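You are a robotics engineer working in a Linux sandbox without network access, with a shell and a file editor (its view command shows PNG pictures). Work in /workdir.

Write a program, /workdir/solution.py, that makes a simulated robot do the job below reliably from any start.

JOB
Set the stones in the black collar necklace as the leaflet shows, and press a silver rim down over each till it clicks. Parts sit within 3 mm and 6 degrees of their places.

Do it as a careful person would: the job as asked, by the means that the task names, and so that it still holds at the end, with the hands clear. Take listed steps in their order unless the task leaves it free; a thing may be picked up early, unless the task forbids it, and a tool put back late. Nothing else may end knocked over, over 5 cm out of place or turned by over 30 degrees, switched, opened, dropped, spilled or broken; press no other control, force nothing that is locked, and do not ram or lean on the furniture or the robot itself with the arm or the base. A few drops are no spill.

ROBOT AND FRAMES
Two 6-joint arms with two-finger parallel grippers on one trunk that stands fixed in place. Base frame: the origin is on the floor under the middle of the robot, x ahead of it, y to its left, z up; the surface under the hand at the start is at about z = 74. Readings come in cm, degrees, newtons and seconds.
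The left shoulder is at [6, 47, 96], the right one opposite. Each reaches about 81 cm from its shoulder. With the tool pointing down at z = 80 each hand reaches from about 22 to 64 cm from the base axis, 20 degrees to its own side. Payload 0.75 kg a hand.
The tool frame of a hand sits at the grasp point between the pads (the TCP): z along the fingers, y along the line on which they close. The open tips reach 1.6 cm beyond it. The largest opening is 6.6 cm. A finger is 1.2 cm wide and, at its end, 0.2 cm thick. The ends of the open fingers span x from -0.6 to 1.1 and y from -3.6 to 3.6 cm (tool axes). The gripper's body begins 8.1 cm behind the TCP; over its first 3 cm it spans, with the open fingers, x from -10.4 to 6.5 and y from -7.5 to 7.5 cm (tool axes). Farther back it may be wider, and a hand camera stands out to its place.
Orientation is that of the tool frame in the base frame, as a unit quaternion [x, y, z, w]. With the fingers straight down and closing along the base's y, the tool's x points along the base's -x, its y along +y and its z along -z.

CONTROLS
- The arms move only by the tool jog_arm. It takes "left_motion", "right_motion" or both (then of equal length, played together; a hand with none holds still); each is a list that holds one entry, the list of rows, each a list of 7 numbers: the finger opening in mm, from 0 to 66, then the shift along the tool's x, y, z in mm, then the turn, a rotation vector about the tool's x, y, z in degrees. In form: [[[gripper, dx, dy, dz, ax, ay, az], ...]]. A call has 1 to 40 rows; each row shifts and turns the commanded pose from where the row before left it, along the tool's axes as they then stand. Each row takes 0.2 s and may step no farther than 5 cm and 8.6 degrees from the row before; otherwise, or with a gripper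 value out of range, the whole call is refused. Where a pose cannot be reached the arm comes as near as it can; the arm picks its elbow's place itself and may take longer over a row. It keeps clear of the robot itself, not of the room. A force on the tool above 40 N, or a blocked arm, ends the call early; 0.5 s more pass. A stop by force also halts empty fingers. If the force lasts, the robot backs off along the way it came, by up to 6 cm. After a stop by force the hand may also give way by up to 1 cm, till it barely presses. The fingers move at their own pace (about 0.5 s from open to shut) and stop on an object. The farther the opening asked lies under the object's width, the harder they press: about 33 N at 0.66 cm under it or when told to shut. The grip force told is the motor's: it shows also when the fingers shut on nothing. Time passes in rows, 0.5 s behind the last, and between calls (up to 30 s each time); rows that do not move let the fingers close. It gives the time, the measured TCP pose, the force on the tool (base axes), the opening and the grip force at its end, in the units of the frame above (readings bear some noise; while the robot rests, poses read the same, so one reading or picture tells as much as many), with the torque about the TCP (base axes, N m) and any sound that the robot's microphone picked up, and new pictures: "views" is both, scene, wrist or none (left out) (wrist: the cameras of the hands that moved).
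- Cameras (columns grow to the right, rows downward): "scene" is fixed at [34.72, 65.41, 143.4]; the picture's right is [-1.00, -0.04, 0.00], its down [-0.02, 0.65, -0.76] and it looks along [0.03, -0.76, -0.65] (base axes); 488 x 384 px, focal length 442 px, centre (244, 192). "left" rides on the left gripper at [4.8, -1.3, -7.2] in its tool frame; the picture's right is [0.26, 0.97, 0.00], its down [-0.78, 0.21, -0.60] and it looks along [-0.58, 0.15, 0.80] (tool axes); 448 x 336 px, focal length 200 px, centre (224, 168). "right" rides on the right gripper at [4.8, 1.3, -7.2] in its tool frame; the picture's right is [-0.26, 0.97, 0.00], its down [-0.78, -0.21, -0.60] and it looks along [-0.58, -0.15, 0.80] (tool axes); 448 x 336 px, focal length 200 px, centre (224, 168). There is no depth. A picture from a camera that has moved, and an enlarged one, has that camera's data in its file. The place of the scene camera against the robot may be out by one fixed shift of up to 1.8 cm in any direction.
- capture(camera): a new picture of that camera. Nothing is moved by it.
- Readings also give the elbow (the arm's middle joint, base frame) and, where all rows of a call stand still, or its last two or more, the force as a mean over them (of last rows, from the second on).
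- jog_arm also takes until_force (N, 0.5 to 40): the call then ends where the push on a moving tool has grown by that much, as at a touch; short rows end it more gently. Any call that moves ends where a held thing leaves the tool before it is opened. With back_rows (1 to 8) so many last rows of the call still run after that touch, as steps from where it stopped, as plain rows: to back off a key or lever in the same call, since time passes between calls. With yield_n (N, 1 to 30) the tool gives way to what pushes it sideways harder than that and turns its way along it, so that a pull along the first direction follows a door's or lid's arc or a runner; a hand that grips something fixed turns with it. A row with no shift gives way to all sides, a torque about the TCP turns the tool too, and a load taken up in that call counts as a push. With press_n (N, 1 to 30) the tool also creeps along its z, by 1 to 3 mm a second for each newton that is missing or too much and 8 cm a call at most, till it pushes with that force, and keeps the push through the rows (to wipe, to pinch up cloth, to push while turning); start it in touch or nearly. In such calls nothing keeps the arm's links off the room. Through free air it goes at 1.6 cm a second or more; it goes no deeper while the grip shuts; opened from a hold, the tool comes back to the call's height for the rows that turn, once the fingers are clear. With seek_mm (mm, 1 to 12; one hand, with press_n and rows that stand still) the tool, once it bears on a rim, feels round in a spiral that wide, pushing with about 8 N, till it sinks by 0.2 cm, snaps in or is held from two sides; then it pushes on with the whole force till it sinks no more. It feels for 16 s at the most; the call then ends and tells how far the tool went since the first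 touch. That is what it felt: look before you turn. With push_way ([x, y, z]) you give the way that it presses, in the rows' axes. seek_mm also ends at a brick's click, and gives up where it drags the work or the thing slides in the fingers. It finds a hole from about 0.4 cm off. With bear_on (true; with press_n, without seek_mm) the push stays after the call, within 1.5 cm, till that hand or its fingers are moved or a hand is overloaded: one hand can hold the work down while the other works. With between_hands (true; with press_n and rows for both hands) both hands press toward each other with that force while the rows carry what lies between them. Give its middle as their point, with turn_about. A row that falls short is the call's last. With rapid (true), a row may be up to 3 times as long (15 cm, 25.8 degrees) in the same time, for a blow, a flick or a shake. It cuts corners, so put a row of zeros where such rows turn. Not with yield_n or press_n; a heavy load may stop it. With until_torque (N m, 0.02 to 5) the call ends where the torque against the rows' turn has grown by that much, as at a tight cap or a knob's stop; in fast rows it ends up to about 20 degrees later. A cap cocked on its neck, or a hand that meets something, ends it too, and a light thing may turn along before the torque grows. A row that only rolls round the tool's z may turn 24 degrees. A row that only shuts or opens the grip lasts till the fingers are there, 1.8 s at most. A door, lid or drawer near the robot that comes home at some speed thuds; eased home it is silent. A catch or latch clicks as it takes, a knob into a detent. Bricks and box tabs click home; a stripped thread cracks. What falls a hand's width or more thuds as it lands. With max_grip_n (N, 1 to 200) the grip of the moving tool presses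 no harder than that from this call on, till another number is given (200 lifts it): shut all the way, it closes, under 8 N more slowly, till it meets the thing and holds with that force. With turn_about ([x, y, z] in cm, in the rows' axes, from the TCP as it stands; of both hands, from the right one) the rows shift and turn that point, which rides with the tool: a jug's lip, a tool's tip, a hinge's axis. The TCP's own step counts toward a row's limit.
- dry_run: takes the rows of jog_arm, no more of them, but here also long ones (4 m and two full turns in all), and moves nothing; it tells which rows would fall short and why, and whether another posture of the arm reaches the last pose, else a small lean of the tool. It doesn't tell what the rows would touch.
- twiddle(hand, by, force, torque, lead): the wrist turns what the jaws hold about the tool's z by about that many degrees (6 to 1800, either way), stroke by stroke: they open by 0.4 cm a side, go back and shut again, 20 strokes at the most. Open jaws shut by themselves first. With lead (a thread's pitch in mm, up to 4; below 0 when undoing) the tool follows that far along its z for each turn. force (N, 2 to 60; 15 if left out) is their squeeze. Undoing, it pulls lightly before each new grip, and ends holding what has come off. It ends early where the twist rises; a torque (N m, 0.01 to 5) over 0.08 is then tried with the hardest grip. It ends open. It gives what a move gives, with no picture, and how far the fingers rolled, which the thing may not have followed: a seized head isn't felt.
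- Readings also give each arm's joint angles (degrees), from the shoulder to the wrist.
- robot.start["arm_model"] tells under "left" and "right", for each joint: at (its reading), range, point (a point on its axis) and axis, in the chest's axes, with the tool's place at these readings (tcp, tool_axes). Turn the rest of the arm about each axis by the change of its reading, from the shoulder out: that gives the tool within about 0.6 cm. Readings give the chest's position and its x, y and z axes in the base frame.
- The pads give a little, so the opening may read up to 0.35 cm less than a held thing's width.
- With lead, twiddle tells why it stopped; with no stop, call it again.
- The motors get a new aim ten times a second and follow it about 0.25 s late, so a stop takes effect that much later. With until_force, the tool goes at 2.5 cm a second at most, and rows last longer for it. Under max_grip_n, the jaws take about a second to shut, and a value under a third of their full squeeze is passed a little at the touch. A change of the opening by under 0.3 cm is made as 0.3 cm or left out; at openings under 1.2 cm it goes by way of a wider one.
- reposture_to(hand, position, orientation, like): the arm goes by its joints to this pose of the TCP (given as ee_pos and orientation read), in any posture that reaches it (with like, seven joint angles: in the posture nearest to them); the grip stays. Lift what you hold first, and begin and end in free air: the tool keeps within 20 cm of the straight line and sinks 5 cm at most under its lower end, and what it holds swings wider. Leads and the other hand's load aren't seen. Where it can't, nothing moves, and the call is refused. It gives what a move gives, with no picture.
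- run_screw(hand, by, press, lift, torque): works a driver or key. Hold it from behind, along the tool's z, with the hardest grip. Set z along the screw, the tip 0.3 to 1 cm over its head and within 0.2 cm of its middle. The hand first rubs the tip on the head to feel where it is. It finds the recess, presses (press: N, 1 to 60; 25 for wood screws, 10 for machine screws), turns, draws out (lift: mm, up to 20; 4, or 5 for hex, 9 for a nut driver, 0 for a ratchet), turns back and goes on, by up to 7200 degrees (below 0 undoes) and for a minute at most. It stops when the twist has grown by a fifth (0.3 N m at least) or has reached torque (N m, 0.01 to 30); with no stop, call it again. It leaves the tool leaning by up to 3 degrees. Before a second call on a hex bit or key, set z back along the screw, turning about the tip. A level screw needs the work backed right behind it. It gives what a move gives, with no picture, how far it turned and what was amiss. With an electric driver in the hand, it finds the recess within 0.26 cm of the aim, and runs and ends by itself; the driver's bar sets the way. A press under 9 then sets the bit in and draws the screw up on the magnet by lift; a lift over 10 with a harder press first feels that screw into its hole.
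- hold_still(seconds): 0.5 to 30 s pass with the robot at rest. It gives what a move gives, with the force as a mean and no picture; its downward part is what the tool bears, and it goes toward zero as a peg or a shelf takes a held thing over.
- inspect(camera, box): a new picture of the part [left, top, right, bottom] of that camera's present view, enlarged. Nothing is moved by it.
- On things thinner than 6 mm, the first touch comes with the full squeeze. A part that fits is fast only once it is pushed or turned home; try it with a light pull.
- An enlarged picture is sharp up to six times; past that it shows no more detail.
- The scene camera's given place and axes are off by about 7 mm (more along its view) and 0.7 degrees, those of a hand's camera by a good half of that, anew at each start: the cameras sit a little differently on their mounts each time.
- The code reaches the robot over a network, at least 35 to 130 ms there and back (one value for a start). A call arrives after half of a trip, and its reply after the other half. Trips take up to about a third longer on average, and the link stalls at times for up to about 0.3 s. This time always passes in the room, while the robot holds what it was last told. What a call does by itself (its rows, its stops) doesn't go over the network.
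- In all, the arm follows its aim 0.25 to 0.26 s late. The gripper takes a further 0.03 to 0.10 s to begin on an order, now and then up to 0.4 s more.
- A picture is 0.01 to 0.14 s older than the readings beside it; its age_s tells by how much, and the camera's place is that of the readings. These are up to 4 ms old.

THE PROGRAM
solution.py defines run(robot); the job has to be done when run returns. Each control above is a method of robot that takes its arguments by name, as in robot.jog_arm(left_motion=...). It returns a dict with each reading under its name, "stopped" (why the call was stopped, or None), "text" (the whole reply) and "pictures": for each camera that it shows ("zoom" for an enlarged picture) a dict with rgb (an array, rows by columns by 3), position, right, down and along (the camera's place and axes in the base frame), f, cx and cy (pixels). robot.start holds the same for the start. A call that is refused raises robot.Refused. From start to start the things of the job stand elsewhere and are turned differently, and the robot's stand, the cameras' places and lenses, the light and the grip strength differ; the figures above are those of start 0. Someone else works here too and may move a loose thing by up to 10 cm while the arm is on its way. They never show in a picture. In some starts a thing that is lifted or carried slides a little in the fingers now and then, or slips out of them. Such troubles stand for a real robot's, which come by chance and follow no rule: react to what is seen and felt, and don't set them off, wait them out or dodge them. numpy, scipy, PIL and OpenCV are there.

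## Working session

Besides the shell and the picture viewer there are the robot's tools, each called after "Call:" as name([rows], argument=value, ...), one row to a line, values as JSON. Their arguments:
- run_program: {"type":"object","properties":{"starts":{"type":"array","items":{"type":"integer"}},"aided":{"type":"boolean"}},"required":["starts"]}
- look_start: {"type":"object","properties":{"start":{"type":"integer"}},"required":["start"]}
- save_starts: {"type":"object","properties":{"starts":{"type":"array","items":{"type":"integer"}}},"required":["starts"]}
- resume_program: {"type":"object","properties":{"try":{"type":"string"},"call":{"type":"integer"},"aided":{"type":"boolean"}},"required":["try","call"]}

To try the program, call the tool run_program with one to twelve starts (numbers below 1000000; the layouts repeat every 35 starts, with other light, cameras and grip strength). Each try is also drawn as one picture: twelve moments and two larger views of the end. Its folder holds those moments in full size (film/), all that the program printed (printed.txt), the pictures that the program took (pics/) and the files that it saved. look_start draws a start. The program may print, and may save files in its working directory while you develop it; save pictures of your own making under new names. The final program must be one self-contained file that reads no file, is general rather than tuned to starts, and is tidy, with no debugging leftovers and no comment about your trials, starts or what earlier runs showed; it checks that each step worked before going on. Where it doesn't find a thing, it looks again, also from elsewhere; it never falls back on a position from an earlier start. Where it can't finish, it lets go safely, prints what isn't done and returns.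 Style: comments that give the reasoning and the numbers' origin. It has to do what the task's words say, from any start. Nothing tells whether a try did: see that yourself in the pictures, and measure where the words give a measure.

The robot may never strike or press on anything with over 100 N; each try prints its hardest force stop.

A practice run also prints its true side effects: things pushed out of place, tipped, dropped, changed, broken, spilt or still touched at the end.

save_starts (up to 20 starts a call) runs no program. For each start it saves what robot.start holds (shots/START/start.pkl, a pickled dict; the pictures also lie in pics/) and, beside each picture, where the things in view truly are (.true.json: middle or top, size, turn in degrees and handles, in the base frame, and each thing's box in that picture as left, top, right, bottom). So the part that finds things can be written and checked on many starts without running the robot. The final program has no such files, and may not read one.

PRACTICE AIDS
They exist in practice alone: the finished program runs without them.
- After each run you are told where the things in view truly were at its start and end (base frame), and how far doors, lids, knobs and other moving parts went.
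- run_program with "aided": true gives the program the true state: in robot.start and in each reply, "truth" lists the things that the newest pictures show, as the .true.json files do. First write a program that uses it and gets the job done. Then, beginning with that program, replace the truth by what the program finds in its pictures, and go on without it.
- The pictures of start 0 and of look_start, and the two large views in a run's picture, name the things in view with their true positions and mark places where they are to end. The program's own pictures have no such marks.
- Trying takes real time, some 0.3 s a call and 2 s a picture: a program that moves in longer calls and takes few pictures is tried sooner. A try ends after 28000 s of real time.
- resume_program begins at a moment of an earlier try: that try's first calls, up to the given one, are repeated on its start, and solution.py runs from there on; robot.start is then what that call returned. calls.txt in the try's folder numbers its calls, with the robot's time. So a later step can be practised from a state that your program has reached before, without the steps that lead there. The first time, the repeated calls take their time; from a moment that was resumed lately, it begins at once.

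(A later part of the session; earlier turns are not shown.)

```bash
cd /workdir/dev; cat src/40_calibrate.py src/50_find.py
```

```text
# ---------------------------------------------------------------- calibration
def finger_outline(opening):
    """The edges that the camera sees against the table: the fingers' ends and the two edges that run back."""
    pieces = []
    for side in (1, -1):
        inner_back, _, inner_front, outer_front = finger_section(side, opening, 0)
        far = finger_section(side, opening, 2)
        pieces.append(polyline([far[0], inner_back, inner_front, outer_front, far[3]], .08))
    return joined(pieces)


def fit_mount(arm):
    """Correct the camera's place on the hand by where it sees the fingertips; says whether it found them."""
    tips = compose(arm.pose, (TIP_Z * UP, np.eye(3)))[0]
    picture = arm.look(tips, 3.6, margin=0)
    outline = finger_outline(arm.width)
    position, axes = picture.tool
    guesses = [(position + depth * picture.pose[1][:, 2], axes) for depth in (-.8, -.4, 0, .4, .8)]
    guess = picture.best_slide(lambda pose: placed(outline, pose), guesses, 1.3, 3)
    fit = align(picture, lambda pose: placed(outline, pose), guess, [1, 1, 1, .4, .4, .4], (8, 5, 3, 2, 2))
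    if fit.matched < .75 * fit.length or fit.length < 6:
        return False
    arm.mount = relative(fit.pose, picture.pose)
    return True


def collar_at(pose):
    return placed(COLLAR, pose)


def search_collar(picture, middle, reach, turns):
    """The collar in a picture, within reach of a point and turned by one of these angles, or None."""
    level = picture.levelled(middle, reach + 11, 8)
    guesses = [(middle + height * UP, turn(2, angle)) for angle in turns for height in (-1, 0, 1)]
    scale = picture.scale(middle)
    merits, guesses = level.slide(collar_at, guesses, reach, 2)
    fits = [align(picture, collar_at, guesses[i], [1, 1, 1, 4, 4, 4], (.5 * scale, .4 * scale, .25 * scale, .15 * scale, 3, 2, 2))
            for i in np.argsort(-merits)[:3]]
    best = max(fits, key=lambda fit: fit.matched)
    return best if best.matched > max(.6 * best.length, 20) else None


def calibrate(arms, room, sightings):
    """Find the joints' offsets and the collar's pose that explain all sightings (arm, picture, fit) best."""
    seen = []
    for arm, picture, fit, doubt in sightings:
        weights = np.linalg.cholesky(np.linalg.inv(np.linalg.inv(fit.information) + doubt)).T
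        seen.append((arms.index(arm), picture.q, relative(picture.pose, fit.pose), weights))
    offsets = [arm.offsets for arm in arms]

    def misses(x):
        collar = x[:3], turn(2, x[3])
        # The task gives the table's height, and says that the wrist is out by degrees and the rest by less.
        out = [[(x[2] - TABLE_GUESS - BOARD_THICK) / .3], x[4:] / np.tile([1, 1, 1, 3, 3, 3], len(arms))]
        for i, q, in_camera, weights in seen:
            camera = compose(forward(arms[i].side, q + x[4 + 6 * i:10 + 6 * i]), arms[i].mount)
            out.append(weights @ twist_between(compose(camera, in_camera), collar))
        return np.concatenate(out)

    first = np.r_[room.collar[0], rotation_vector(room.collar[1])[2], *offsets]
    x = least_squares(misses, first, loss="soft_l1", f_scale=2, max_nfev=12).x
    room.collar = x[:3], turn(2, x[3])
    for i, arm in enumerate(arms):
        arm.offsets = x[4 + 6 * i:10 + 6 * i]


TABLE_GUESS = 74.
# ---------------------------------------------------------------- finding the parts
def refit(picture, kind, pose, reach, spread):
    """The part's pose in a close picture, when it lies within reach (cm) of this one."""
    def outline_at(at):
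        return kind.outline(at, picture.pose[0])

    scale, sight = picture.scale(pose[0]), unit(pose[0] - picture.pose[0])
    guesses = [(pose[0] + depth * spread[2] * sight, pose[1]) for depth in (-1, 0, 1)]
    guess = picture.best_slide(outline_at, guesses, reach, max(2, int(.05 * scale)))
    return align(picture, outline_at, guess, spread, np.maximum(np.array([.12, .09, .06, .045, .03, .03]) * scale, 1.5))


def filled_collar(room):
    """The collar's outline with the rims that lie on it, and the middle of the top and the radius of each part there."""
    pieces, posts = [COLLAR], []
    for part in room.parts:
        if part.cup:
            height = SHOULDER_HEIGHT if part.kind.hue else RIM_HEIGHT + RESTING * (not part.fast)
            top = on_collar(part.cup.angle, CUP_CIRCLE, CUP_FLOOR + height)
            posts.append((top, part.kind.radius))
            # Over the outer cups the fingers hide nearly all else.
            pieces += [circle(top, STONE_RADII[part.kind.size] + edge, .25) for edge in (-.15, .375) if not part.kind.hue]
    return joined(pieces), posts


def track_collar(arm, room, picture):
    """The collar as this picture shows it to this arm."""
    outline, posts = filled_collar(room)
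    eye = room.local(picture.pose[0])
    for top, radius in posts:
        points = outline[0]
        # Where the sight line from each point passes the post, from its foot to a little over its top.
        shares = np.linspace(0, 1, 4)[:, None, None] * (top[2] + .1 - points[:, 2:]) / (eye[2] - points[:, 2:])
        apart = np.linalg.norm((points + shares * (eye - points) - top)[..., :2], axis=2).min(0)
        outline = only(outline, (apart > radius + .08) | (points[:, 2] > top[2] - .01))
    scale = picture.scale(room.collar[0])
    guess = picture.best_slide(lambda pose: placed(outline, pose), [room.collar], 1, 2)
    return align(picture, lambda pose: placed(outline, pose), guess,
                 2 * arm.doubt(room.collar[0]) + np.diag([.1, .1, .1, .1, .1, .3]) ** 2, (.2 * scale, .12 * scale, 3, 2, 2), room.collar)


def directions(tilts, spacing):
    """Unit vectors with these tilts from upright, about that many degrees apart all round."""
    return np.vstack([turn(2, np.linspace(0, 360, max(round(360 * np.sin(np.radians(tilt)) / spacing), 1), endpoint=False))
                      @ turn(1, tilt)[:, 2] for tilt in tilts])


def resting(room, kind, ray_from, point, axis):
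    """The pose of a part with this axis that is seen at the point, when it lies on what is under it."""
    tilt = angle_between(axis, UP)
    if 12 < tilt < 70 and abs(room.beside_board(point)) < kind.radius + .5:
        z = room.board_top + .1  # it leans on the board's edge
    else:
        z = room.ground(point) + kind.rest_height(tilt) + (kind.height / 2 - GRIP_HEIGHT) * axis[2]
    middle = ray_from + (point - ray_from) * (z - ray_from[2]) / (point[2] - ray_from[2])
    return middle - axis * kind.height / 2, axes_along(axis)


def merit(fit):
    """Outline that lies on edges speaks for a fit, and the rest against it; but faint edges are often missed."""
    return fit.matched - .4 * fit.length


def identify(pictures, room, kinds, point, axes, reach, count):
    """Which of the kinds lies near the point, and how. So many unlike guesses are fitted; gives (kind, a fit for each
    picture) for each, the best first."""
    if abs(room.beside_board(point)) < 3:
        # A part that leans on the board's edge is tilted square to it.
        leaning = turn(1, np.r_[15:66:5, -160:-114:9])[:, :, 2] @ axes_along(UP, room.off_board(point)).T
        axes = np.vstack([axes, leaning[leaning[:, 2] > axes[:, 2].min() - .01]])
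    tried = []
    for kind in kinds:
        merits, poses = zip(*[picture.slide(lambda pose: kind.outline(pose, picture.pose[0]),
                                            [resting(room, kind, picture.pose[0], point, axis) for axis in axes],
                                            reach, max(1, round(.08 * picture.scale(point)))) for picture in pictures])
        for axis, total, *found in zip(axes, sum(merits), *poses):
            # A long outline gathers more by chance.
            length = sum(kind.outline(pose, picture.pose[0])[2].sum() for picture, pose in zip(pictures, found))
            tried.append((total - .2 * length, kind, axis, found))
    best = []
    for _, kind, axis, poses in sorted(tried, key=lambda entry: -entry[0]):
        if len(best) < count and all(kind is not other or angle_between(axis, theirs) > 22 for other, theirs, _ in best):
            best.append((kind, axis, [resting(room, kind, picture.pose[0], pose[0] + axis * kind.height / 2, axis)
                                      for picture, pose in zip(pictures, poses)]))
    return sorted([(kind, settle(pictures, kind, poses)) for kind, _, poses in best], key=lambda entry: -sum(map(merit, entry[1])))


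def settle(pictures, kind, poses):
    """Fit a part in several pictures. They share its axis, but each has its own error of some mm in the place."""
    start, spread = poses, np.array([.3, .3, .3, 8, 8, 8])
    for reach in (.16, .12, .09, .06, .04, .03):
        fits = [align(picture, lambda at: kind.outline(at, picture.pose[0]), pose, spread,
                      [max(reach * picture.scale(pose[0]), 1.5)], (first[0], pose[1]))
                for picture, pose, first in zip(pictures, poses, start)]
        weights = [np.linalg.inv(np.linalg.inv(fit.information + np.diag(1 / spread ** 2))[3:, 3:] + np.eye(3)) for fit in fits]
        turns = [weight @ twist_between(poses[0], fit.pose)[3:] for weight, fit in zip(weights, fits)]
        axes = rotation(np.linalg.solve(sum(weights), sum(turns))) @ poses[0][1]
        poses = [(fit.pose[0] + (fit.pose[1] - axes)[:, 2] * kind.height / 2, axes) for fit in fits]
    return [Fit(pose, fit.information, fit.length, fit.matched) for pose, fit in zip(poses, fits)]


WOOD = np.array([1.16, 1, .78])  # red, green and blue of the table and the board in white light
SURVEY_SCALE = 12   # pixels to the cm in the levelled picture, about what the camera gives from the survey's height


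def balanced(picture):
    """The picture without its colour cast, which is told by the wood that fills most of it."""
    pixels = picture.smooth[::4, ::4].reshape(-1, 3)
    wood = pixels[(pixels.mean(1) > 50) & (pixels[:, 0] > 1.1 * pixels[:, 2])]
    gains = np.clip(WOOD / np.median(wood / wood[:, 1:2], 0), .88, 1.12) if len(wood) > 200 else 1
    return (picture.rgb * gains).astype(np.float32)


def colour_miss(picture, kind, pose):
    """How far (cm) the middle of a stone's colour lies from where this pose has it; infinite if it isn't there.
    Unlike its edges, the colour can't be mixed up with the cup's wall."""
    phases = np.radians(2 * kind.hue - np.array([0, 120, 240]))
    rgb = cv2.GaussianBlur(balanced(picture), (0, 0), .8)
    along, across = rgb @ np.cos(phases), abs(rgb @ np.sin(phases))
    tint = along - 1.3 * np.maximum(across - .2 * along, 0)  # full within 11 degrees of the hue, none from 44 on
    rings = np.vstack([circle([0, 0, max(z, CUP_TOP - CUP_FLOOR)], r + .01, .1)[0] for r, z in kind.profile])
    hull = cv2.convexHull(np.round(picture.project(rings @ pose[1].T + pose[0]) * 16).astype(np.int32))
    expected, scale = cv2.fillConvexPoly(np.zeros_like(picture.free), hull, 1, shift=4), picture.scale(pose[0])
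    near = cv2.distanceTransform(1 - expected, cv2.DIST_L2, 3) < .7 * scale
    expected = expected * picture.free > 0
    if expected.sum() < (kind.radius * scale) ** 2 or np.median(tint[expected]) < 9:
        return np.inf
    seen = (tint > max(.35 * np.median(tint[expected]), 7)) & near & (picture.free > 0)
    return np.linalg.norm(np.argwhere(seen).mean(0) - np.argwhere(expected).mean(0)) / scale


def colour_masks(picture, kinds):
    """Where the picture has each stone's colour."""
    hue, saturation, value = np.moveaxis(cv2.cvtColor(balanced(picture) / 255, cv2.COLOR_RGB2HSV), -1, 0)
    for kind in kinds:
        # The wood's own hue lies between red and yellow, so those two have to be strong to count.
        strength, width = (.6, 6) if kind.hue < 30 else (.26, 13)
        yield (abs((hue / 2 - kind.hue + 90) % 180 - 90) <= width) & (saturation > strength) & (value > .1)


def narrowed(picture, kind, point):
    """For a stone, only edges near its colour count: the board's side looks much like a stone on its edge.
    Shade and glare take up to 0.35 cm off the colour."""
    if not kind.hue:
        return picture
    off_colour = 1 - cv2.medianBlur(next(colour_masks(picture, [kind])).astype(np.uint8), 5)
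    return picture.heeding((cv2.distanceTransform(off_colour, cv2.DIST_L2, 3) < .35 * picture.scale(point)).astype(np.uint8))


def glints(picture, kind, pose):
    """Whether a lamp is mirrored in the stone. Such a spot stands out by over 120 on a dome, by under 60 on a base."""
    scale = picture.scale(pose[0])
    spots = cv2.morphologyEx(picture.smooth.min(2), cv2.MORPH_TOPHAT, np.ones((2 * int(.2 * scale) + 1,) * 2))
    middle = tuple(int(round(u)) for u in picture.project(pose[0] + .6 * kind.height * pose[1][:, 2]))
    return (spots * cv2.circle(np.zeros_like(picture.free), middle, int((kind.radius - .3) * scale), 1, -1)).max() > 85


def ring_spots(level):
    """Pixels round which edges run on all sides, as round a rim. Grain and the board's edge run one way only."""
    n = int(1.9 * SURVEY_SCALE)
    y, x = np.mgrid[-n:n + 1, -n:n + 1] / SURVEY_SCALE
    radius, angle, field = np.hypot(x, y) + 1e-9, 2 * np.arctan2(y, x), level.field(1).astype(np.float32)
    sides = []
    for side in np.arange(4) * np.pi / 2:
        weights = ((radius > .5) & (radius < 1.8)) / radius * np.maximum(np.cos(angle - side), 0) ** 2
        sides.append(sum(cv2.filter2D(field[..., i], -1, weights * wave(angle)) for i, wave in enumerate((np.cos, np.sin)))
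                     / weights.sum())
    roundness = np.min(sides, 0)
    return np.argwhere((roundness == cv2.dilate(roundness, np.ones((n + 9, n + 9)))) & (roundness > .05))[:, ::-1]


def spot_parts(picture, room, middle, on_collar_too):
    """The parts that a picture from high up shows whole."""
    level = picture.levelled(middle, 22, SURVEY_SCALE)
    spots = []
    for kind, mask in zip(STONES + SPARES, colour_masks(level, STONES + SPARES)):
        _, _, stats, pixels = cv2.connectedComponentsWithStats(cv2.morphologyEx(mask * level.free, cv2.MORPH_OPEN, np.ones((3, 3))))
        share = stats[:, cv2.CC_STAT_AREA] / (np.pi * (kind.radius * SURVEY_SCALE) ** 2)
        spots += [([kind], pixel) for pixel in pixels[(share > .3) & (share < 2.2)]]
    spots += [(RIMS, pixel) for pixel in ring_spots(level)
              if all(np.linalg.norm(pixel - stone) > 2 * SURVEY_SCALE for _, stone in spots)]
    parts = []
    for kinds, pixel in spots:
        point = level.at_height(pixel, middle[2])
        if not room.on_table(point) or (room.beside_collar(point) < .5 and not on_collar_too) \
                or not picture.shows(circle(point, 1, 1)[0]).all():
            continue
        tilts = [0, 180] + [20, 35, 50] * int(abs(room.beside_board(point)) < 2.5)
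        # A rim on its edge looks much like the board's edge, so it is only looked for away from there.
        tilts += [90] * int(kinds is not RIMS or abs(room.beside_board(point)) > 2.5)
        kind, (fit,) = identify([picture], room, kinds, point, directions(tilts, 25), .7, 4)[0]
        if merit(fit) > (0 if kind.hue else 1.5):
            parts.append(Part(kind, fit.pose, merit(fit)))
    return parts


def recognise(pictures, room, kinds, point, tilts):
    """The part in two close pictures: its kind, its fits, and their lead in merit over any other kind or pose."""
    guesses = identify(pictures, room, kinds, point, directions(tilts, 15), 1.8, 12)
    # Either way up a stone has much the same outline, but only its dome glints.
    domed = np.zeros(3)
    for picture, fit in zip(pictures, guesses[0][1]) if kinds[0].hue else ():
        domed += (1.5 if glints(picture, kinds[0], fit.pose) else -.8) * unit(picture.pose[0] - point)

    def worth(guess):
        one, other = (fit.pose for fit in guess[1])
        # The arm's errors part the two places by up to 0.7 cm.
        return sum(map(merit, guess[1])) + domed @ one[1][:, 2] - 3 * max(np.linalg.norm(one[0] - other[0]) - .7, 0)

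    kind, fits = best = max(guesses, key=worth)
    rivals = [worth(guess) for guess in guesses
              if guess[0] is not kind or angle_between(guess[1][0].pose[1][:, 2], fits[0].pose[1][:, 2]) > 25]
    return kind, fits, worth(best) - max(rivals, default=0)


def crossing(pictures, points):
    """The point nearest to the sight lines from the pictures' cameras through these points."""
    across = [np.eye(3) - np.outer(*[unit(point - picture.pose[0])] * 2) for picture, point in zip(pictures, points)]
    return np.linalg.solve(sum(across) + 1e-3 * np.eye(3), sum(m @ point for m, point in zip(across, points)) + 1e-3 * points[0])
```

```bash
cd /workdir/dev; cat src/60_plan.py src/70_eyes.py
```

```text
# ---------------------------------------------------------------- choosing a grasp
# The fingers always close level and across the part's axis. A grasp then has one angle of its own, its slant:
# the lean that the tool has when the part in it is level.
TIP_GAP = .25                   # the fingertips stay this far over the part's base, so that it can enter its cup
LEAN_RANGE = -56, 46            # beyond these the gripper's body is lower than the fingertips' ground
ON_EDGE = 93                    # a part is top-heavy: from under 87 degrees it rocks over, from over 99 it falls
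HEADINGS = np.arange(0, 360, 7.5)
DETOUR = 14                     # the cost of laying a part down and taking it up again


def wrapped(degrees):
    return (degrees + 180) % 360 - 180


def slant_of(axis_in_tool):
    return np.degrees(np.arctan2(axis_in_tool[..., 0], -axis_in_tool[..., 2]))


def pad_point(limits):
    """Where the grip point goes in the tool frame: as far inside the pads as it can while, for each (lean, depth)
    of the limits, the fingertips reach no more than the depth below it."""
    x, back = (grid.ravel() for grid in np.meshgrid(np.arange(-.2, .9, .02), np.arange(0, .7, .02)))
    inside = np.min([back, x - TIP_BACK + SLOPE_BACK * back, TIP_FRONT + SLOPE_FRONT * back - x], 0)
    worth = np.minimum(inside, .45) - .05 * (abs(x - .35) + back)
    for lean, depth in limits:
        sine, cosine = np.sin(np.radians(lean)), np.cos(np.radians(lean))
        worth -= 10 * np.maximum(back * cosine + np.maximum((x - TIP_BACK) * sine, (x - TIP_FRONT) * sine) - depth, 0)
    best = worth.argmax()
    return np.array([x[best], 0, TIP_Z - back[best]])


def flop(arm, q):
    """Near 1 where the hand's weight doesn't hold the wrist to one side of its play, so that it may swing unseen."""
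    elbow, wrist, tcp, axes = links(arm.side, q)
    moment = np.cross(tcp + axes @ [-2, 0, -10] - wrist, UP)
    forearm = unit(wrist - elbow)
    about = np.stack([forearm, unit(np.cross(forearm, axes[..., 2]))])
    return np.exp(-((about * moment).sum(-1) / .8) ** 2).sum(0)


def stance_cost(arm, room, poses, opening, posts, beside_board=False):
    """What speaks against having the tool in each of these poses; infinite where it can't be."""
    q = arm.joints_for(poses)
    cost = strain(q)
    good = np.flatnonzero(np.isfinite(cost))
    if len(good):
        local = hand_points(opening)
        body = local[:, 2] < -8
        points = poses[0][good, None] + local @ np.swapaxes(poses[1][good], 1, 2)
        gaps, height = room.gaps(points, posts), points[..., 2] - room.board_top
        board = above(room.beside_board(points), height)
        fingers = np.minimum(gaps, board if beside_board else np.inf)[:, ~body].min(1)
        hand = np.min([gaps, board, height + BOARD_THICK], 0)[:, body].min(1)
        cost[good] += np.where((fingers > -.2) & (hand > .15), 0, np.inf) + .7 * flop(arm, q[good]) \
            + 6 * np.exp(-np.maximum(fingers, -.2) / .15) + np.exp(-np.maximum(fingers, 0) / .6) \
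            + 5 * np.exp(-np.maximum(hand, 0) / .5)
    return cost


def repeats(axes, part):
    """What has failed is better not done the same way again: a cost for each earlier stance within 22 degrees."""
    return sum(3 * (np.einsum("nij,ij->n", axes, before) > 2.85) for before in part.stances)


@dataclass
class Put:
    cost: float
    axes: np.ndarray
    spot: np.ndarray = None  # where the grip point is to be; None for the part's cup
    tilt: float = 0


@dataclass
class Plan:
    cost: float
    arm: Arm
    axes: np.ndarray
    pad: np.ndarray
    opening: float


class Planner:
    """Finds how a part can be brought to a cup, or a step nearer to it."""

    def __init__(self, arms, room, part, cup):
        self.arms, self.room, self.part, self.cup, self.kind = arms, room, part, cup, part.kind
        self.lies_in = room.cup_near(part.pose[0], 1)
        self.posts = room.posts([part, self.lies_in] if self.lies_in else [part])
        self.posts_at_cup = room.posts([part, cup])
        self.spots = {}
        # What setting the part costs at best, and the arms that come near that.
        costs = [min(self.into_cup(arm, slant, pad_point([(slant, GRIP_HEIGHT - TIP_GAP)])).cost for slant in range(-36, 39, 6))
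                 for arm in arms]
        self.least = min(costs)
        self.takers = [arm for arm, cost in zip(arms, costs) if cost <= self.least + 4]

    def into_cup(self, arm, slant, pad):
        if not -40 <= slant <= 40:
            return Put(np.inf, None)
        axes = tool_axes(HEADINGS, slant)
        point = grip_point(self.cup.pose(self.room.collar))
        cost = stance_cost(arm, self.room, (point - axes @ pad, axes), 2 * self.kind.radius + .3, self.posts_at_cup)
        # From about 22 degrees of lean the camera sees the cup best.
        return Put(cost.min() + ((slant - 22) / 30) ** 2, axes[cost.argmin()])

    def free_spots(self, arm, takers):
        """A few places with nothing near, in easy reach of this arm and of one of those that take the part on."""
        if (arm, takers) not in self.spots:
            room = self.room
            grid = np.array([[x, y, 0.] for x in range(28, 58, 2) for y in range(-36, 37, 2)])
            room_round = np.min([(np.linalg.norm(grid[:, None, :2] - self.posts[:, :2], axis=2) - self.posts[:, 3]).min(1),
                                 abs(room.beside_board(grid)) + .5], 0)

            def stretch(hand):
                return (np.maximum(abs(np.linalg.norm((grid - SHOULDER[hand.side])[:, :2], axis=1) - 46) - 5, 0) / 5) ** 2

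            cost = stretch(arm) + np.min([stretch(taker) for taker in takers], 0) + 60 * np.exp(-room_round / 1.1) \
                + .02 * np.linalg.norm((grid - self.part.middle)[:, :2], axis=1) + .1 * np.maximum(32 - grid[:, 0], 0)
            spots = self.spots[arm, takers] = []
            for _ in range(3):
                best = grid[cost.argmin()]
                spots.append((cost.min(), best + room.ground(best) * UP))
                cost = np.where(np.linalg.norm(grid - best, axis=1) < 7, np.inf, cost)
        return self.spots[arm, takers]

    def onto_table(self, arm, slant, pad):
        """Lay the part flat, or nearly so that it drops flat. Where the tool can't lean far enough for that, as with
        a part that lay upside down, stand it on its edge: that leaves a quarter turn for the next grasp."""
        best = Put(np.inf, None)
        tilts = [tilt for size in (0, 10, 20, ON_EDGE, ON_EDGE + 4) for tilt in {size, -size}
                 if LEAN_RANGE[0] <= wrapped(slant + tilt) <= LEAN_RANGE[1]]
        for tilt in [tilt for tilt in tilts if abs(tilt) < 45] or tilts:
            lean, on_edge = wrapped(slant + tilt), abs(tilt) > 45
            axes = tool_axes(HEADINGS, lean)
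            for spot_cost, spot in self.free_spots(arm, (arm,) if on_edge else tuple(self.takers)):
                point = spot + self.kind.rest_height(tilt) * UP
                cost = spot_cost + stance_cost(arm, self.room, (point - axes @ pad, axes), 2 * self.kind.radius + 1.2, self.posts)
                if on_edge:
                    # The next grasp comes from the side of the part's top.
                    again = tool_axes(HEADINGS + 180 * (tilt < 0), 36)
                    cost += DETOUR + abs(tilt) - ON_EDGE + stance_cost(arm, self.room, (point - again @ pad, again), 2 * self.kind.radius + 1.2, self.posts)
                else:
                    cost += (tilt / 10) ** 2
                if DETOUR + cost.min() < best.cost:
                    best = Put(DETOUR + cost.min(), axes[cost.argmin()], point, tilt)
        return best

    def grasps(self):
        """The ways to take the part as it lies, each with its slant."""
        part, kind, room = self.part, self.kind, self.room
        level = abs(part.axis[2]) > .96
        azimuth = np.degrees(np.arctan2(part.axis[1], part.axis[0]))
        point = grip_point(part.pose)
        depth = kind.rest_height(part.tilt) - TIP_GAP + .05 * (part.tilt > 90)
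        if self.lies_in and kind.hue:
            # The fingers have to close over the cup's wall, or they take the collar.
            depth = np.clip(point[2] - room.board_top - CUP_TOP - .2, .03, depth)
        for headings in [HEADINGS] if level else [azimuth + back + np.array([-6, 0, 6]) for back in (0, 180)]:
            upright = part.axis @ tool_axes(headings, 0)
            for slant in range(-180, 180, 3):
                leans = wrapped(slant - slant_of(upright))
                lean = np.median(leans)
                if not LEAN_RANGE[0] <= lean <= LEAN_RANGE[1]:
                    continue
                # The fingertips keep off the ground here, and off it again when the part is level or on its edge.
                later = (slant, GRIP_HEIGHT - TIP_GAP) if LEAN_RANGE[0] - 20 <= slant <= LEAN_RANGE[1] + 20 else \
                    (slant - ON_EDGE * np.sign(slant), kind.radius - TIP_GAP)
                pad = pad_point([(lean, depth), later])
                axes = tool_axes(headings, leans)
                extra = (upright[:, 1] / .08) ** 2 + np.where((leans < LEAN_RANGE[0]) | (leans > LEAN_RANGE[1]), np.inf, 0)
                # From a low camera the part's distance is unsure, and caught off its middle it is squeezed out.
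                extra += repeats(axes, part) + (max(-lean - 15, 0) / 8) ** 2
                for arm in self.arms:
                    for spare in (1.2, .6):
                        opening = 2 * kind.radius + spare
                        cost = extra + (1.2 - spare) * 3 + stance_cost(arm, room, (point - axes @ pad, axes), opening, self.posts,
                                                                       level and room.beside_board(point) > .4)
                        if np.isfinite(cost.min()):
                            yield slant, Plan(cost.min(), arm, axes[cost.argmin()], pad, opening)
                        if cost.min() < 3 or not np.isfinite(strain(arm.joints_for((point - axes @ pad, axes)))).any():
                            break

    def best(self):
        """The grasp that is best together with what follows it, or None."""
        grasps = sorted(self.grasps(), key=lambda entry: entry[1].cost)
        least, best = np.inf, None
        for slant, plan in grasps:
            if plan.cost < least:
                total = plan.cost + self.into_cup(plan.arm, slant, plan.pad).cost
                least, best = (total, plan) if total < least else (least, best)
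        for slant, plan in grasps:
            if plan.cost + DETOUR + self.least < least:
                total = plan.cost + self.onto_table(plan.arm, slant, plan.pad).cost + self.least
                least, best = (total, plan) if total < least else (least, best)
        if best:
            best.cost = least
        return best


def pressing(arms, room, rim, arm_out):
    """How to press on a rim's top face with both fingertips, or None. The tool always leans a little, so that it is
    known which corner of the tips bears; but not much, since a leaning wrist gives way under the push."""
    radius, posts = STONE_RADII[rim.kind.size], room.posts([rim.cup])
    top = rim.cup.pose(room.collar, CUP_FLOOR + RIM_HEIGHT)[0]
    best = Plan(np.inf, None, None, None, 2 * radius + .06)  # the face runs from 0.15 within the radius to 0.35 beyond
    for arm in arms:
        for lean in (-15, -9, 9, 15, 21, 27, 33, 39):
            axes, corner = tool_axes(HEADINGS, lean), np.array([TIP_BACK if lean > 0 else TIP_FRONT, 0, TIP_Z])
            poses = top - axes @ corner, axes
            cost = stance_cost(arm, room, poses, best.opening, posts) + repeats(axes, rim) + (lean / 25) ** 2 + (lean < 0) \
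                + .3 * np.nan_to_num(effort(arm.joints_for(poses), arm.q)) + 1.5 * (arm is not arm_out)
            if cost.min() < best.cost:
                best = Plan(cost.min(), arm, axes[cost.argmin()], corner, best.opening)
    return best if best.arm else None
# ---------------------------------------------------------------- looking about
SURE = 4.5  # a rim with this merit in the survey is one; corners and shadows stay under it, and so do a few rims


def parking(arm):
    """Over the table's near corner on the arm's own side, clear of the other arm's work."""
    return np.array([28, -42. * MIRROR[arm.side], 97]), turn(1, 180)


def steep(sight):
    return (angle_between(sight, -UP) / 25) ** 2


class Lookout:
    """Works one arm at a time, and keeps the room's model up to date with the hands' cameras."""

    def __init__(self, robot):
        self.robot = robot
        self.arms = [Arm(robot, side) for side in MIRROR]
        # The collar has to be in the reach of both hands, so the search for it starts straight ahead.
        self.room = Room((np.array([56, 0, TABLE_GUESS + BOARD_THICK]), np.eye(3)))

    def use(self, arm):
        if arm is not self.arm:
            travel(self.arm, self.room, parking(self.arm))
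            self.arm = arm

    def look_at(self, point, distance, half_height, wish, arms=None):
        """A picture of a point from about that distance; wish(sight lines, joints) is the cost of a view."""
        rise(self.arm, self.room, .3)
        for farther in (1, 1.3, 1.7):
            options = []
            for arm in arms or self.arms:
                q, sight, cost = views(arm, self.room, point, distance * farther)
                if len(q):
                    cost = cost + wish(sight, q) + .3 * effort(q, arm.q) + 2.5 * (arm is not self.arm)
                    options += [(cost[i], arm, q[i]) for i in np.argsort(cost)[:6]]
            for _, arm, goal in sorted(options, key=lambda option: option[0]):
                path = way_to(arm, self.room, goal)
                if path is not None:
                    self.use(arm)
                    arm.follow(path)
                    return arm.look(point, half_height, .15)
        raise Failed("no view")

    def get_ready(self):
        """Find where each camera sits on its hand, where the collar is and how far each joint reads wrong."""
        for arm in self.arms:
            arm.restart(inverse(arm.side, *parking(arm)))
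        for arm in self.arms:
            self.use(arm)
            for opening in (4.5, 3.5, 5.5):
                arm.grip(opening)
                if fit_mount(arm):
                    break
                # The fingertips didn't stand out against what is behind them.
                travel(arm, self.room, (arm.pose[0] + [4, 7 * MIRROR[arm.side], 0], parking(arm)[1]))
        self.find_collar()
        sightings = []
        for arm in self.arms[::1 if self.arm is self.arms[0] else -1]:
            used = []

            def unlike_before(sight, q):
                apart = np.min([np.linalg.norm((q - other) * [1, 1, 1, 1, 1, .3], axis=1) for other in used], 0) if used else 0
                return steep(sight) / 3 - apart / 15

            for distance in (42, 34, 26, 20, 20, 17):
                middle = compose(self.room.collar, ([-2, 0, DISC_TOP], np.eye(3)))[0]
                picture = self.look_at(middle, distance, 11, unlike_before, [arm])
                used.append(picture.q)
                yaw = rotation_vector(self.room.collar[1])[2]
                fit = search_collar(picture, self.room.collar[0], 5, yaw + np.arange(-9, 10, 3))
                if fit:
                    sightings.append((arm, picture, fit, arm.doubt(fit.pose[0])))
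                    calibrate(self.arms, self.room, sightings)

    def find_collar(self):
        for shift in ([0, 0, 0], [-6, -14, 0], [-6, 14, 0], [-14, 0, 0]):
            point = self.room.collar[0] + shift
            picture = self.look_at(point, 42, 24, lambda sight, q: steep(sight))
            fit = search_collar(picture, point, 22, np.arange(0, 360, 5))
            if fit:
                return self.room.move_collar(fit.pose)
        raise Failed("the collar is not to be seen")

    def survey(self, middle, radius, enough=lambda: False, on_collar_too=True):
        """Look over the table within that radius, picture by picture, till all of it is seen or enough is found."""
        room = self.room
        cells = np.array([[x, y, room.board_top] for x in range(21, 80, 3) for y in range(-66, 67, 3)])
        cells = cells[room.on_table(cells) & (np.linalg.norm((cells - middle)[:, :2], axis=1) < radius)]
        cells = cells[(room.beside_collar(cells) > 0) | on_collar_too]
        while len(cells) and not enough():
            # A picture takes in some 11 cm all round; go on where that brings most, the arm's own side first.
            gain = (np.linalg.norm(cells[:, None] - cells, axis=2) < 11).sum(1)
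            far = np.linalg.norm(cells - SHOULDER[self.arm.side], axis=1) + np.linalg.norm(cells - self.arm.pose[0], axis=1)
            target = cells[np.argmax(gain - .4 * far)]
            seen = np.linalg.norm(cells - target, axis=1) < 4
            try:
                picture = self.look_at(target, 32, 12, lambda sight, q: steep(sight))
            except Halted:
                raise
            except Failed:
                cells = cells[~seen]
                continue
            seen |= np.all([picture.shows(cells + offset) for offset in circle(0, 3, 2.4)[0]], 0)
            cells = cells[~seen]
            for part in spot_parts(picture, room, target, on_collar_too):
                self.note(part)

    def note(self, part):
        """Enter a part in the room, unless it is one that is known better already."""
        room = self.room
        cup = room.cup_near(part.middle, .6)
        if cup and not part.kind.hue and not any(other.cup is cup for other in room.parts):
            return  # an empty cup is a ring too
        for other in room.parts:
            apart = np.linalg.norm((other.middle - part.middle)[:2])
            if other.cup:
                if apart < (1.2 if other.kind is part.kind or (other.kind in RIMS and not part.kind.hue) else 0):
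                    return
            elif apart < 2.2 and (other.kind is part.kind or not (other.kind.hue and part.kind.hue)):
                # Colour is surer than a ring.
                if not other.examined and (bool(part.kind.hue), part.merit) > (bool(other.kind.hue), other.merit):
                    other.kind, other.pose, other.merit = part.kind, part.pose, part.merit
                return
        room.parts.append(part)

    def examine(self, part):
        """Make sure of a part's kind and pose from two close, slanting views; says whether it may be there."""
        room, pictures, point = self.room, [], part.middle

        def slanting(sight, q):
            # From straight above, a part looks much the same either way up.
            cost = ((angle_between(sight, -UP) - 40) / 10) ** 2 + sum(4 * (angle_between(sight, old) < 25) for old in part.sights)
            for picture in pictures:
                cost += (np.maximum(55 - angle_between(sight, point - picture.pose[0]), 0) / 12) ** 2
            return cost

        for _ in range(2):
            picture = self.look_at(point, 16, 4, slanting, [self.arm] if pictures else None)
            pictures.append(narrowed(picture, part.kind, point))
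            part.sights.append(point - picture.pose[0])
            if (pictures[-1].heeded * picture.free).sum() < (1.5 * part.kind.radius * picture.scale(point)) ** 2:
                return False
        tilts, part.upright = range(0, 46 if part.upright else 181, 15), False
        kind, fits, lead = recognise(pictures, room, [part.kind] if part.kind.hue else RIMS, point, tilts)
        share = sum(fit.matched for fit in fits) / max(sum(fit.length for fit in fits), 12)
        axis = fits[0].pose[1][:, 2]
        middle = crossing(pictures, [fit.pose[0] + axis * kind.height / 2 for fit in fits])
        if share < .33 or middle[2] > room.board_top + TALLEST:
            return False  # there is nothing, or it is printed on the leaflet
        if room.beside_collar(middle) < 1:
            pose = middle - axis * kind.height / 2, axes_along(axis)
        else:
            # With nothing to lean on, a part that is nearly level is level.
            if angle_between(axis, UP) < (12 if abs(room.beside_board(middle)) < 2.5 else 25):
                axis = UP
            pose = resting(room, kind, middle + 20 * UP, middle, axis)
        part.kind, part.pose = kind, pose
        # A bare rim mirrors the board, so that only some 0.4 of its outline may show. A poor fit off the pictures'
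        # middle only tells where to look.
        if share > .6 or (share > (.38 if lead > 2 else .5) and np.linalg.norm((middle - point)[:2]) < 1):
            part.examined, part.merit, part.sights = True, np.inf, []
            room.leaflet = max(room.leaflet, room.local(middle)[0] + kind.radius + .8)
        return len(part.sights) < 6
```

```bash
cd /workdir/dev; cat src/80_hands.py src/90_main.py
```

```text
# ---------------------------------------------------------------- taking and setting a part
SQUEEZE = .8        # cm under a part's width: from 0.66 on the grip has its full 33 N
PAD_GIVE = .11      # cm that the opening then reads under the width, give or take 0.06
CENTRED = .08       # cm: a rim's mouth is that much wider than the cup, and a stone's chamfer more
HOVER = .8          # of a part's base over its seat: clear of the cup's wall, and little enough for a stone to drop
GRIP_PUSHES = 8, 13                     # N; from about 17 on, the rim slides up between the fingers
TIP_PUSHES = 10, 16, 21, 25, 29, 33     # N; a push fit needs up to about 25


class CollarLost(Failed):
    def __init__(self):
        super().__init__("the collar isn't where it was")


def good(fit, share=.42):
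    return fit.length > 2 and fit.matched > share * fit.length


def tip_heights(tool, opening, pose):
    """How far the corners of the fingertips lie over the plane of this pose's base."""
    corners = np.vstack([finger_section(side, opening, 0) for side in (1, -1)]) @ tool[1].T + tool[0]
    return (corners - pose[0]) @ pose[1][:, 2]


def regain(arm, room):
    """After a stop: up by rows, which need no knowledge of the aim, and then tell the robot the aim anew."""
    for height in (2, 1):
        try:
            rise(arm, room, height)
        except Halted:
            continue
    for share in (.1, .5, 1):
        try:
            return arm.restart(drawn_in(arm.q, share))
        except arm.robot.Refused:
            continue


class Setter(Lookout):
    def __init__(self, robot):
        super().__init__(robot)
        self.part = None    # the part in the hand
        self.held = None    # and its pose in the tool frame

    def lower(self, position, axes):
        """A short way in nearly free air; the last cm is left to Arm.ease."""
        arm = self.arm
        goal = arm.joints_for((position, axes))
        if not np.isfinite(goal).all():
            raise Failed("out of reach")
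        arm.follow(np.linspace(arm.q, goal, 3)[1:])

    def take(self, part, plan):
        """Close the fingers on a part, going by two pictures on the way down."""
        self.use(plan.arm)
        arm, kind, pose = self.arm, part.kind, part.pose

        def over(axes, height):
            return grip_point(pose) - axes @ plan.pad + height * UP

        tips = tip_heights((over(plan.axes, 0), plan.axes), plan.opening, (pose[0], np.eye(3))).min() + pose[0][2]
        clear = kind.hull(pose)[:, 2].max() - tips + .4
        arm.opening = plan.opening
        part.stances.append(plan.axes)
        part.examined = False
        travel(arm, self.room, (over(plan.axes, clear + 2.7), plan.axes))
        for reach in (1.6, .8):
            picture = narrowed(arm.look(grip_point(pose), 3.2), kind, pose[0])
            fit = refit(picture, kind, pose, reach, [.4] * 3 + [1 if part.tilt < 1 else 3] * 3)
            # The two pictures agree within 0.1 cm or so, unless one of the fits is wrong.
            if not good(fit) or (reach < 1 and np.linalg.norm((fit.pose[0] - pose[0])[:2]) > .45):
                raise Failed(f"the {kind.name} isn't where it was")
            pose = fit.pose[0], pose[1] if part.tilt < 1 else fit.pose[1]
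            if reach > 1:
                self.lower(over(plan.axes, clear), plan.axes)
        for height, within in ((clear - .3, .25), (.5, .25), (0, 0), (0, .2)):
            if np.linalg.norm(over(arm.pose[1], height) - arm.pose[0]) > within:
                arm.ease(over(arm.pose[1], height))
        if arm.pose[0][2] > over(arm.pose[1], .4)[2]:
            raise Failed(f"the fingers don't get down beside the {kind.name}")
        arm.grip(2 * kind.radius - SQUEEZE)
        # The next size, and a stone's cup, are at least 0.3 cm wider or narrower.
        if abs(arm.width + PAD_GIVE - 2 * kind.radius) > .17:
            raise Failed(f"what the fingers hold isn't as wide as the {kind.name}")
        # Closing centres the part between the fingers and squares it to them.
        position, axes = relative(arm.pose, pose)
        axis = unit(axes[:, 2] * [1, 0, 1])
        self.part, self.held = part, (grip_point((position, axes)) * [1, 0, 1] - GRIP_HEIGHT * axis, axes_along(axis))
        self.room.load = kind.hull(self.held)

    def lift(self):
        """Lift the part and see just how it sits in the fingers."""
        arm, part = self.arm, self.part
        arm.ease(arm.pose[0] + .7 * UP, touching=True)
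        rise(arm, self.room, .8)
        picture = arm.look(grip_point(compose(arm.pose, self.held)), 2.5)
        expected = compose(picture.tool, self.held)
        fit = refit(picture, part.kind, expected, .4, [.1] * 3 + [1.5 if part.tilt < 1 else 3] * 3)
        self.held = relative(picture.tool, fit.pose)
        if not self.watch_hold(picture):
            raise Failed(f"the {part.kind.name} sits badly in the fingers")

    def watch_hold(self, picture):
        """Follow the part if it has slid in the fingers; says whether its pose there is known."""
        kind, pose = self.part.kind, compose(picture.tool, self.held)
        if self.arm.empty:
            raise Failed(f"the {kind.name} slipped out")
        stayed = align(picture, lambda at: kind.outline(at, picture.pose[0]), pose, [.01] * 3 + [.1] * 3, [1.5])
        free = refit(picture, kind, pose, .6, [.2] * 3 + [6] * 3)
        # A free fit always gains a little, and may catch on the cup behind; so it has to be clearly better.
        slid = merit(free) > merit(stayed) + .2 * stayed.length and good(free, .5)
        if slid:
            self.held = relative(picture.tool, free.pose)
        return slid or good(stayed, .3)

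    def release(self, spare):
        self.part, self.room.load = None, NO_LOAD
        self.arm.grip(self.arm.width + spare)

    def let_go(self, spare):
        arm = self.arm
        self.release(spare)
        arm.ease(arm.pose[0] + .9 * UP, touching=True)
        rise(arm, self.room, .8)

    def lay_down(self, put):
        """Set the part on the table or the board, feeling for it, since its height is only known to some mm."""
        arm, part = self.arm, self.part

        def over(axes, height):
            return put.spot - axes @ grip_point(self.held) + height * UP

        travel(arm, self.room, (over(put.axes, 4.5), put.axes))
        self.lower(over(put.axes, 1.4), put.axes)
        arm.ease(over(arm.pose[1], .6))
        for depth in (.3, .7, 1.1):
            arm.ease(over(arm.pose[1], -depth), touching=True)
            if arm.pose[0][2] > over(arm.pose[1], .3 - depth)[2]:
                break
        arm.relax()
        pose = compose(arm.pose, self.held)
        middle = pose[0] + pose[1][:, 2] * part.kind.height / 2
        part.pose = resting(self.room, part.kind, middle + 20 * UP, middle, pose[1][:, 2] if abs(put.tilt) > 45 else UP)
        part.stances, part.upright = [], abs(put.tilt) < 45
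        self.let_go(1.2)

    def line_up(self, cup, axes, hover, centred):
        """Bring the held part, or else the point of the hand that self.held names, to hover over a cup. Hand and cup
        are measured in the same picture, so the arm's errors drop out. Gives the cup's seat as this arm sees it,
        or None if the part has slid and needs a new stance."""
        arm, room, part = self.arm, self.room, self.part
        seat, slant = cup.pose(room.collar)[0], slant_of(self.held[1][:, 2])

        def over(axes, height):
            return seat - axes @ self.held[0] + height * UP

        travel(arm, room, (over(axes, 3.5), axes))
        for look in range(14):
            picture = arm.look(seat + .6 * UP, 6)
            if part:
                self.watch_hold(picture)
                if abs(slant_of(self.held[1][:, 2]) - slant) > 3:
                    rise(arm, room)
                    return None
                picture.block(part.kind.hull(compose(picture.tool, self.held), .05))
            fit = track_collar(arm, room, picture)
            if not good(fit):
                raise CollarLost()
            seat = cup.pose(fit.pose)[0]
            miss = arm.pose[0] - over(arm.pose[1], 0)
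            if look == 0:
                # Where there is a stone already, its dome has to be cleared.
                self.lower(over(axes, 1.4 if part and part.kind.hue else 2), axes)
            elif look > 1 and np.hypot(*miss[:2]) < centred * np.clip((look - 1) / 4, 1, 2) and miss[2] < hover + .2:
                return seat
            else:
                arm.ease(over(arm.pose[1], hover))
        raise Failed("the hand won't line up with the cup")

    def press(self, rim, goal, pushes):
        """Go down to the goal and push harder and harder till the rim clicks; then take the hand away."""
        arm = self.arm
        arm.clicked = False
        try:
            arm.ease(goal, touching=True)
            arm.push(3, arm.q)
            anchor = arm.q
            for newtons in pushes:
                if not arm.clicked:
                    arm.push(newtons, anchor)
            arm.relax()
            self.let_go(.5 if self.part else 0)
        except Halted:
            # Let go before anything else, or the rim takes the collar up with it.
            self.release(.5)
            regain(arm, self.room)
        finally:
            rim.fast = arm.clicked
            if rim.fast:
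                rim.cup = self.room.cup_near(rim.pose[0], 1)

    def see_collar(self, picture, cup, kind):
        """The collar in this picture, whatever lies in this cup masked; notes where it has got to."""
        free = picture.free.copy()
        picture.block(kind.hull(cup.pose(self.room.collar), .3))
        fit = track_collar(self.arm, self.room, picture)
        picture.free = free
        if not good(fit):
            raise CollarLost()
        self.room.move_collar(fit.pose)
        return fit.pose

    def sits_in(self, picture, kind, cup):
        """Whether a stone lies in the middle of its cup, or a rim well enough on it to be pressed."""
        seat = cup.pose(self.see_collar(picture, cup, kind))
        if kind.hue:
            return colour_miss(picture, kind, seat) < .16  # under 0.1 when seated, over 0.2 when it rides on the wall
        fit = refit(picture, kind, seat, .8, [.4, .4, .1, 5, 5, 5])
        position, axes = relative(seat, fit.pose)
        return good(fit) and np.hypot(*position[:2]) < .35 and angle_between(axes[:, 2], UP) < 12

    def check_seat(self, part, cup):
        """Look from where the hand is, and in doubt from a little farther off."""
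        point = cup.pose(self.room.collar, 1)[0]
        sits = self.sits_in(self.arm.look(point, 6), part.kind, cup) or part.fast \
            or self.sits_in(self.look_at(point, 16, 6, lambda sight, q: steep(sight), [self.arm]), part.kind, cup)
        part.cup, part.upright = cup if sits else None, True
        if not sits:
            raise Failed(f"the {part.kind.name} doesn't sit right")

    def set_in(self, cup, seat):
        """From the hover: drop the stone, or push the rim on. Lowered any farther, a stone would be cocked by the
        fingertips landing on the cup's wall."""
        arm, part = self.arm, self.part
        part.pose, part.stances = cup.pose(self.room.collar), []
        if part.kind.hue:
            self.let_go(.5)
        else:
            self.press(part, seat - arm.pose[1] @ self.held[0] + (RESTING + .1) * UP, GRIP_PUSHES)
        self.check_seat(part, cup)

    def press_home(self, rim):
        """Press on the top face of a rim that rests on its cup."""
        plan = pressing(self.arms, self.room, rim, self.arm)
        if plan is None:
            raise Failed(f"there is no way to press the {rim.kind.name}")
        rim.stances.append(plan.axes)
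        self.use(plan.arm)
        arm = self.arm
        arm.opening, self.held = plan.opening, (plan.pad, plan.axes.T)
        # The face is 0.5 cm wide, so the fingertips needn't be as well centred as a part.
        seat = self.line_up(rim.cup, plan.axes, RESTING + RIM_HEIGHT + .4, 1.6 * CENTRED)
        self.press(rim, seat - arm.pose[1] @ plan.pad + (RESTING + RIM_HEIGHT - .1) * UP, TIP_PUSHES)
        self.check_seat(rim, rim.cup)
        if not rim.fast:
            raise Failed(f"the {rim.kind.name} didn't click")
# ---------------------------------------------------------------- the job
ATTEMPTS = 22   # steps for each kind of part: two that both lie upside down take about ten
PRESSES = 4     # a rim that hasn't clicked after so many is taken off and set anew


class Job(Setter):
    def __init__(self, robot):
        super().__init__(robot)
        self.lost_at = None

    def open_cups(self, kind):
        """The cups that are ready for a part of this kind, from right to left."""
        room = self.room
        cups = [cup for cup in room.cups if cup.size == kind.size
                and sum(part.cup is cup for part in room.parts) == (0 if kind.hue else 1)]
        return sorted(cups, key=lambda cup: cup.pose(room.collar)[0][1])

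    def unpressed(self, kind):
        return [part for part in self.room.parts if part.kind is kind and kind in RIMS and part.cup and not part.fast]

    def loose(self, kinds):
        """The parts of these kinds that aren't in a cup or on one, the surest first."""
        return sorted((part for part in self.room.parts if part.kind in kinds and not part.cup), key=lambda part: -part.merit)

    def all_seen(self):
        wanted = len(self.room.cups)
        return len(self.loose(STONES)) >= wanted and sum(part.merit > SURE for part in self.loose(RIMS)) >= wanted \
            and len(self.loose(SPARES)) >= len(SPARES)

    def forget(self, part):
        self.room.parts.remove(part)
        if part.kind.hue or part.merit > SURE:
            self.lost_at = part.middle

    def search(self, kind):
        """A part is wanting: it was moved, has rolled off, was taken for another size, or was overlooked."""
        doubtful = [part for part in self.loose(RIMS) if not part.examined and not kind.hue]
        if doubtful:
            part = min(doubtful, key=lambda part: (abs(part.kind.size - kind.size), -part.merit))
            if not self.examine(part):
                self.forget(part)
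        else:
            for part in self.loose(STONES + RIMS):
                self.room.parts.remove(part)
            self.survey(self.room.collar[0], 60)

    def choose(self, kind):
        """The part to go on with, and its cup."""
        room, cups = self.room, self.open_cups(kind)
        parts = sorted(self.loose([kind])[:len(cups)], key=lambda part: part.middle[1])
        if not parts:
            return None, None
        # What lies on the collar is in the way, so it comes first; else begin on the side of the arm that is out.
        part = next((part for part in parts if room.beside_collar(part.middle) < 0), parts[-1 if self.arm.side == "left" else 0])
        if len(parts) == len(cups) and room.beside_collar(part.middle) > 0:
            return part, cups[parts.index(part)]
        return part, min(cups, key=lambda cup: np.linalg.norm(cup.pose(room.collar)[0] - part.middle))

    def step(self, kind):
        """Bring one part of this kind home, or a step nearer to that."""
        for rim in self.unpressed(kind):
            if len(rim.stances) < PRESSES:
                return self.press_home(rim)
            rim.cup = None
        if self.lost_at is not None:
            middle, self.lost_at, count = self.lost_at, None, len(self.loose([kind]))
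            self.survey(middle, 13, lambda: sum(part.merit > SURE or bool(kind.hue) for part in self.loose([kind])) > count)
        part, cup = self.choose(kind)
        if part is None:
            return self.search(kind)
        if not part.examined:
            if not self.examine(part):
                return self.forget(part)
            if part.kind is not kind or not part.examined:
                return
        planner = Planner(self.arms, self.room, part, cup)
        plan = planner.best()
        if plan is None:
            part.examined = False
            raise Failed(f"there is no way to take the {kind.name}")
        self.take(part, plan)
        self.lift()
        self.deliver(planner)

    def deliver(self, planner):
        """Take the held part to its cup; where this hand can't do that with this hold, lay it down for a better one."""
        for _ in range(3):
            put = planner.into_cup(self.arm, slant_of(self.held[1][:, 2]), grip_point(self.held))
            if put.cost > planner.least + 2 * DETOUR or tip_heights(ORIGIN, self.arm.width, self.held).min() < -.05:
                break
            seat = self.line_up(planner.cup, put.axes, HOVER, CENTRED)
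            if seat is not None:
                return self.set_in(planner.cup, seat)
        self.put_aside(planner)

    def put_aside(self, planner):
        put = planner.onto_table(self.arm, slant_of(self.held[1][:, 2]), grip_point(self.held))
        if put.axes is None:
            # No free place suits this hold, so the part goes back to where it came from.
            put = Put(0, self.part.stances[-1], grip_point(self.part.pose), self.part.tilt)
        self.lay_down(put)

    def review_stones(self):
        """Before rims go on: see that no bare stone has been knocked out of its cup since it was set."""
        room = self.room
        picture = self.look_at(compose(room.collar, ([-5, 0, CUP_TOP], np.eye(3)))[0], 24, 10, lambda sight, q: steep(sight))
        fit = track_collar(self.arm, room, picture)
        for part in [part for part in room.parts if part.cup and sum(other.cup is part.cup for other in room.parts) == 1]:
            if not good(fit) or colour_miss(picture, part.kind, part.cup.pose(fit.pose)) > .25:
                point = part.cup.pose(room.collar, 1)[0]
                self.look_at(point, 16, 6, lambda sight, q: steep(sight))
                self.attempt(self.check_seat, part, part.cup)

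    def recover(self, why):
        """Get the hand free and empty after a step has failed."""
        arm, part = self.arm, self.part
        fell_at = arm.pose[0]
        if not part:
            arm.grip(max(arm.opening, arm.width + .6))
        if isinstance(why, Halted):
            regain(arm, self.room)
        if part and arm.empty:
            self.release(1)
            self.room.parts.remove(part)
            self.lost_at = fell_at
        rise(arm, self.room)
        if isinstance(why, CollarLost):
            self.find_collar()
        if self.part:
            cup = next(cup for cup in self.room.cups if cup.size == part.kind.size)
            self.put_aside(Planner(self.arms, self.room, part, cup))

    def attempt(self, action, *arguments):
        """Do a step; if it fails, clear up after it. Says whether it went through."""
        try:
            action(*arguments)
            return True
        except Failed as failure:
            why = failure
        for _ in range(3):
            print(f"Trying again: {why}.")
            try:
                self.recover(why)
                break
            except Failed as failure:
                why = failure
        return False

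    def finish(self, kinds):
        for kind in kinds:
            for _ in range(ATTEMPTS):
                if self.open_cups(kind) or self.unpressed(kind):
                    self.attempt(self.step, kind)

    def work(self):
        if not any(self.attempt(self.get_ready) for _ in range(2)):
            return
        self.attempt(self.survey, self.room.collar[0], 46, self.all_seen, False)
        # The leaflet's order: the stones from the middle outward, and then the rims in the same way.
        self.finish(STONES)
        for kind in RIMS:
            self.attempt(self.review_stones)
            self.finish(STONES + [kind])

    def clear_hands(self):
        if self.part:
            self.let_go(1)
        rise(self.arm, self.room)
        travel(self.arm, self.room, parking(self.arm))


def run(robot):
    job = Job(robot)
    job.work()
    job.attempt(job.clear_hands) or job.attempt(job.clear_hands)
    for kind in STONES + RIMS:
        done = sum(part.fast or bool(kind.hue and part.cup) for part in job.room.parts if part.kind is kind)
        wanting = sum(cup.size == kind.size for cup in job.room.cups) - done
        if wanting:
            print(f"Not done: {wanting} x {kind.name}.")
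```

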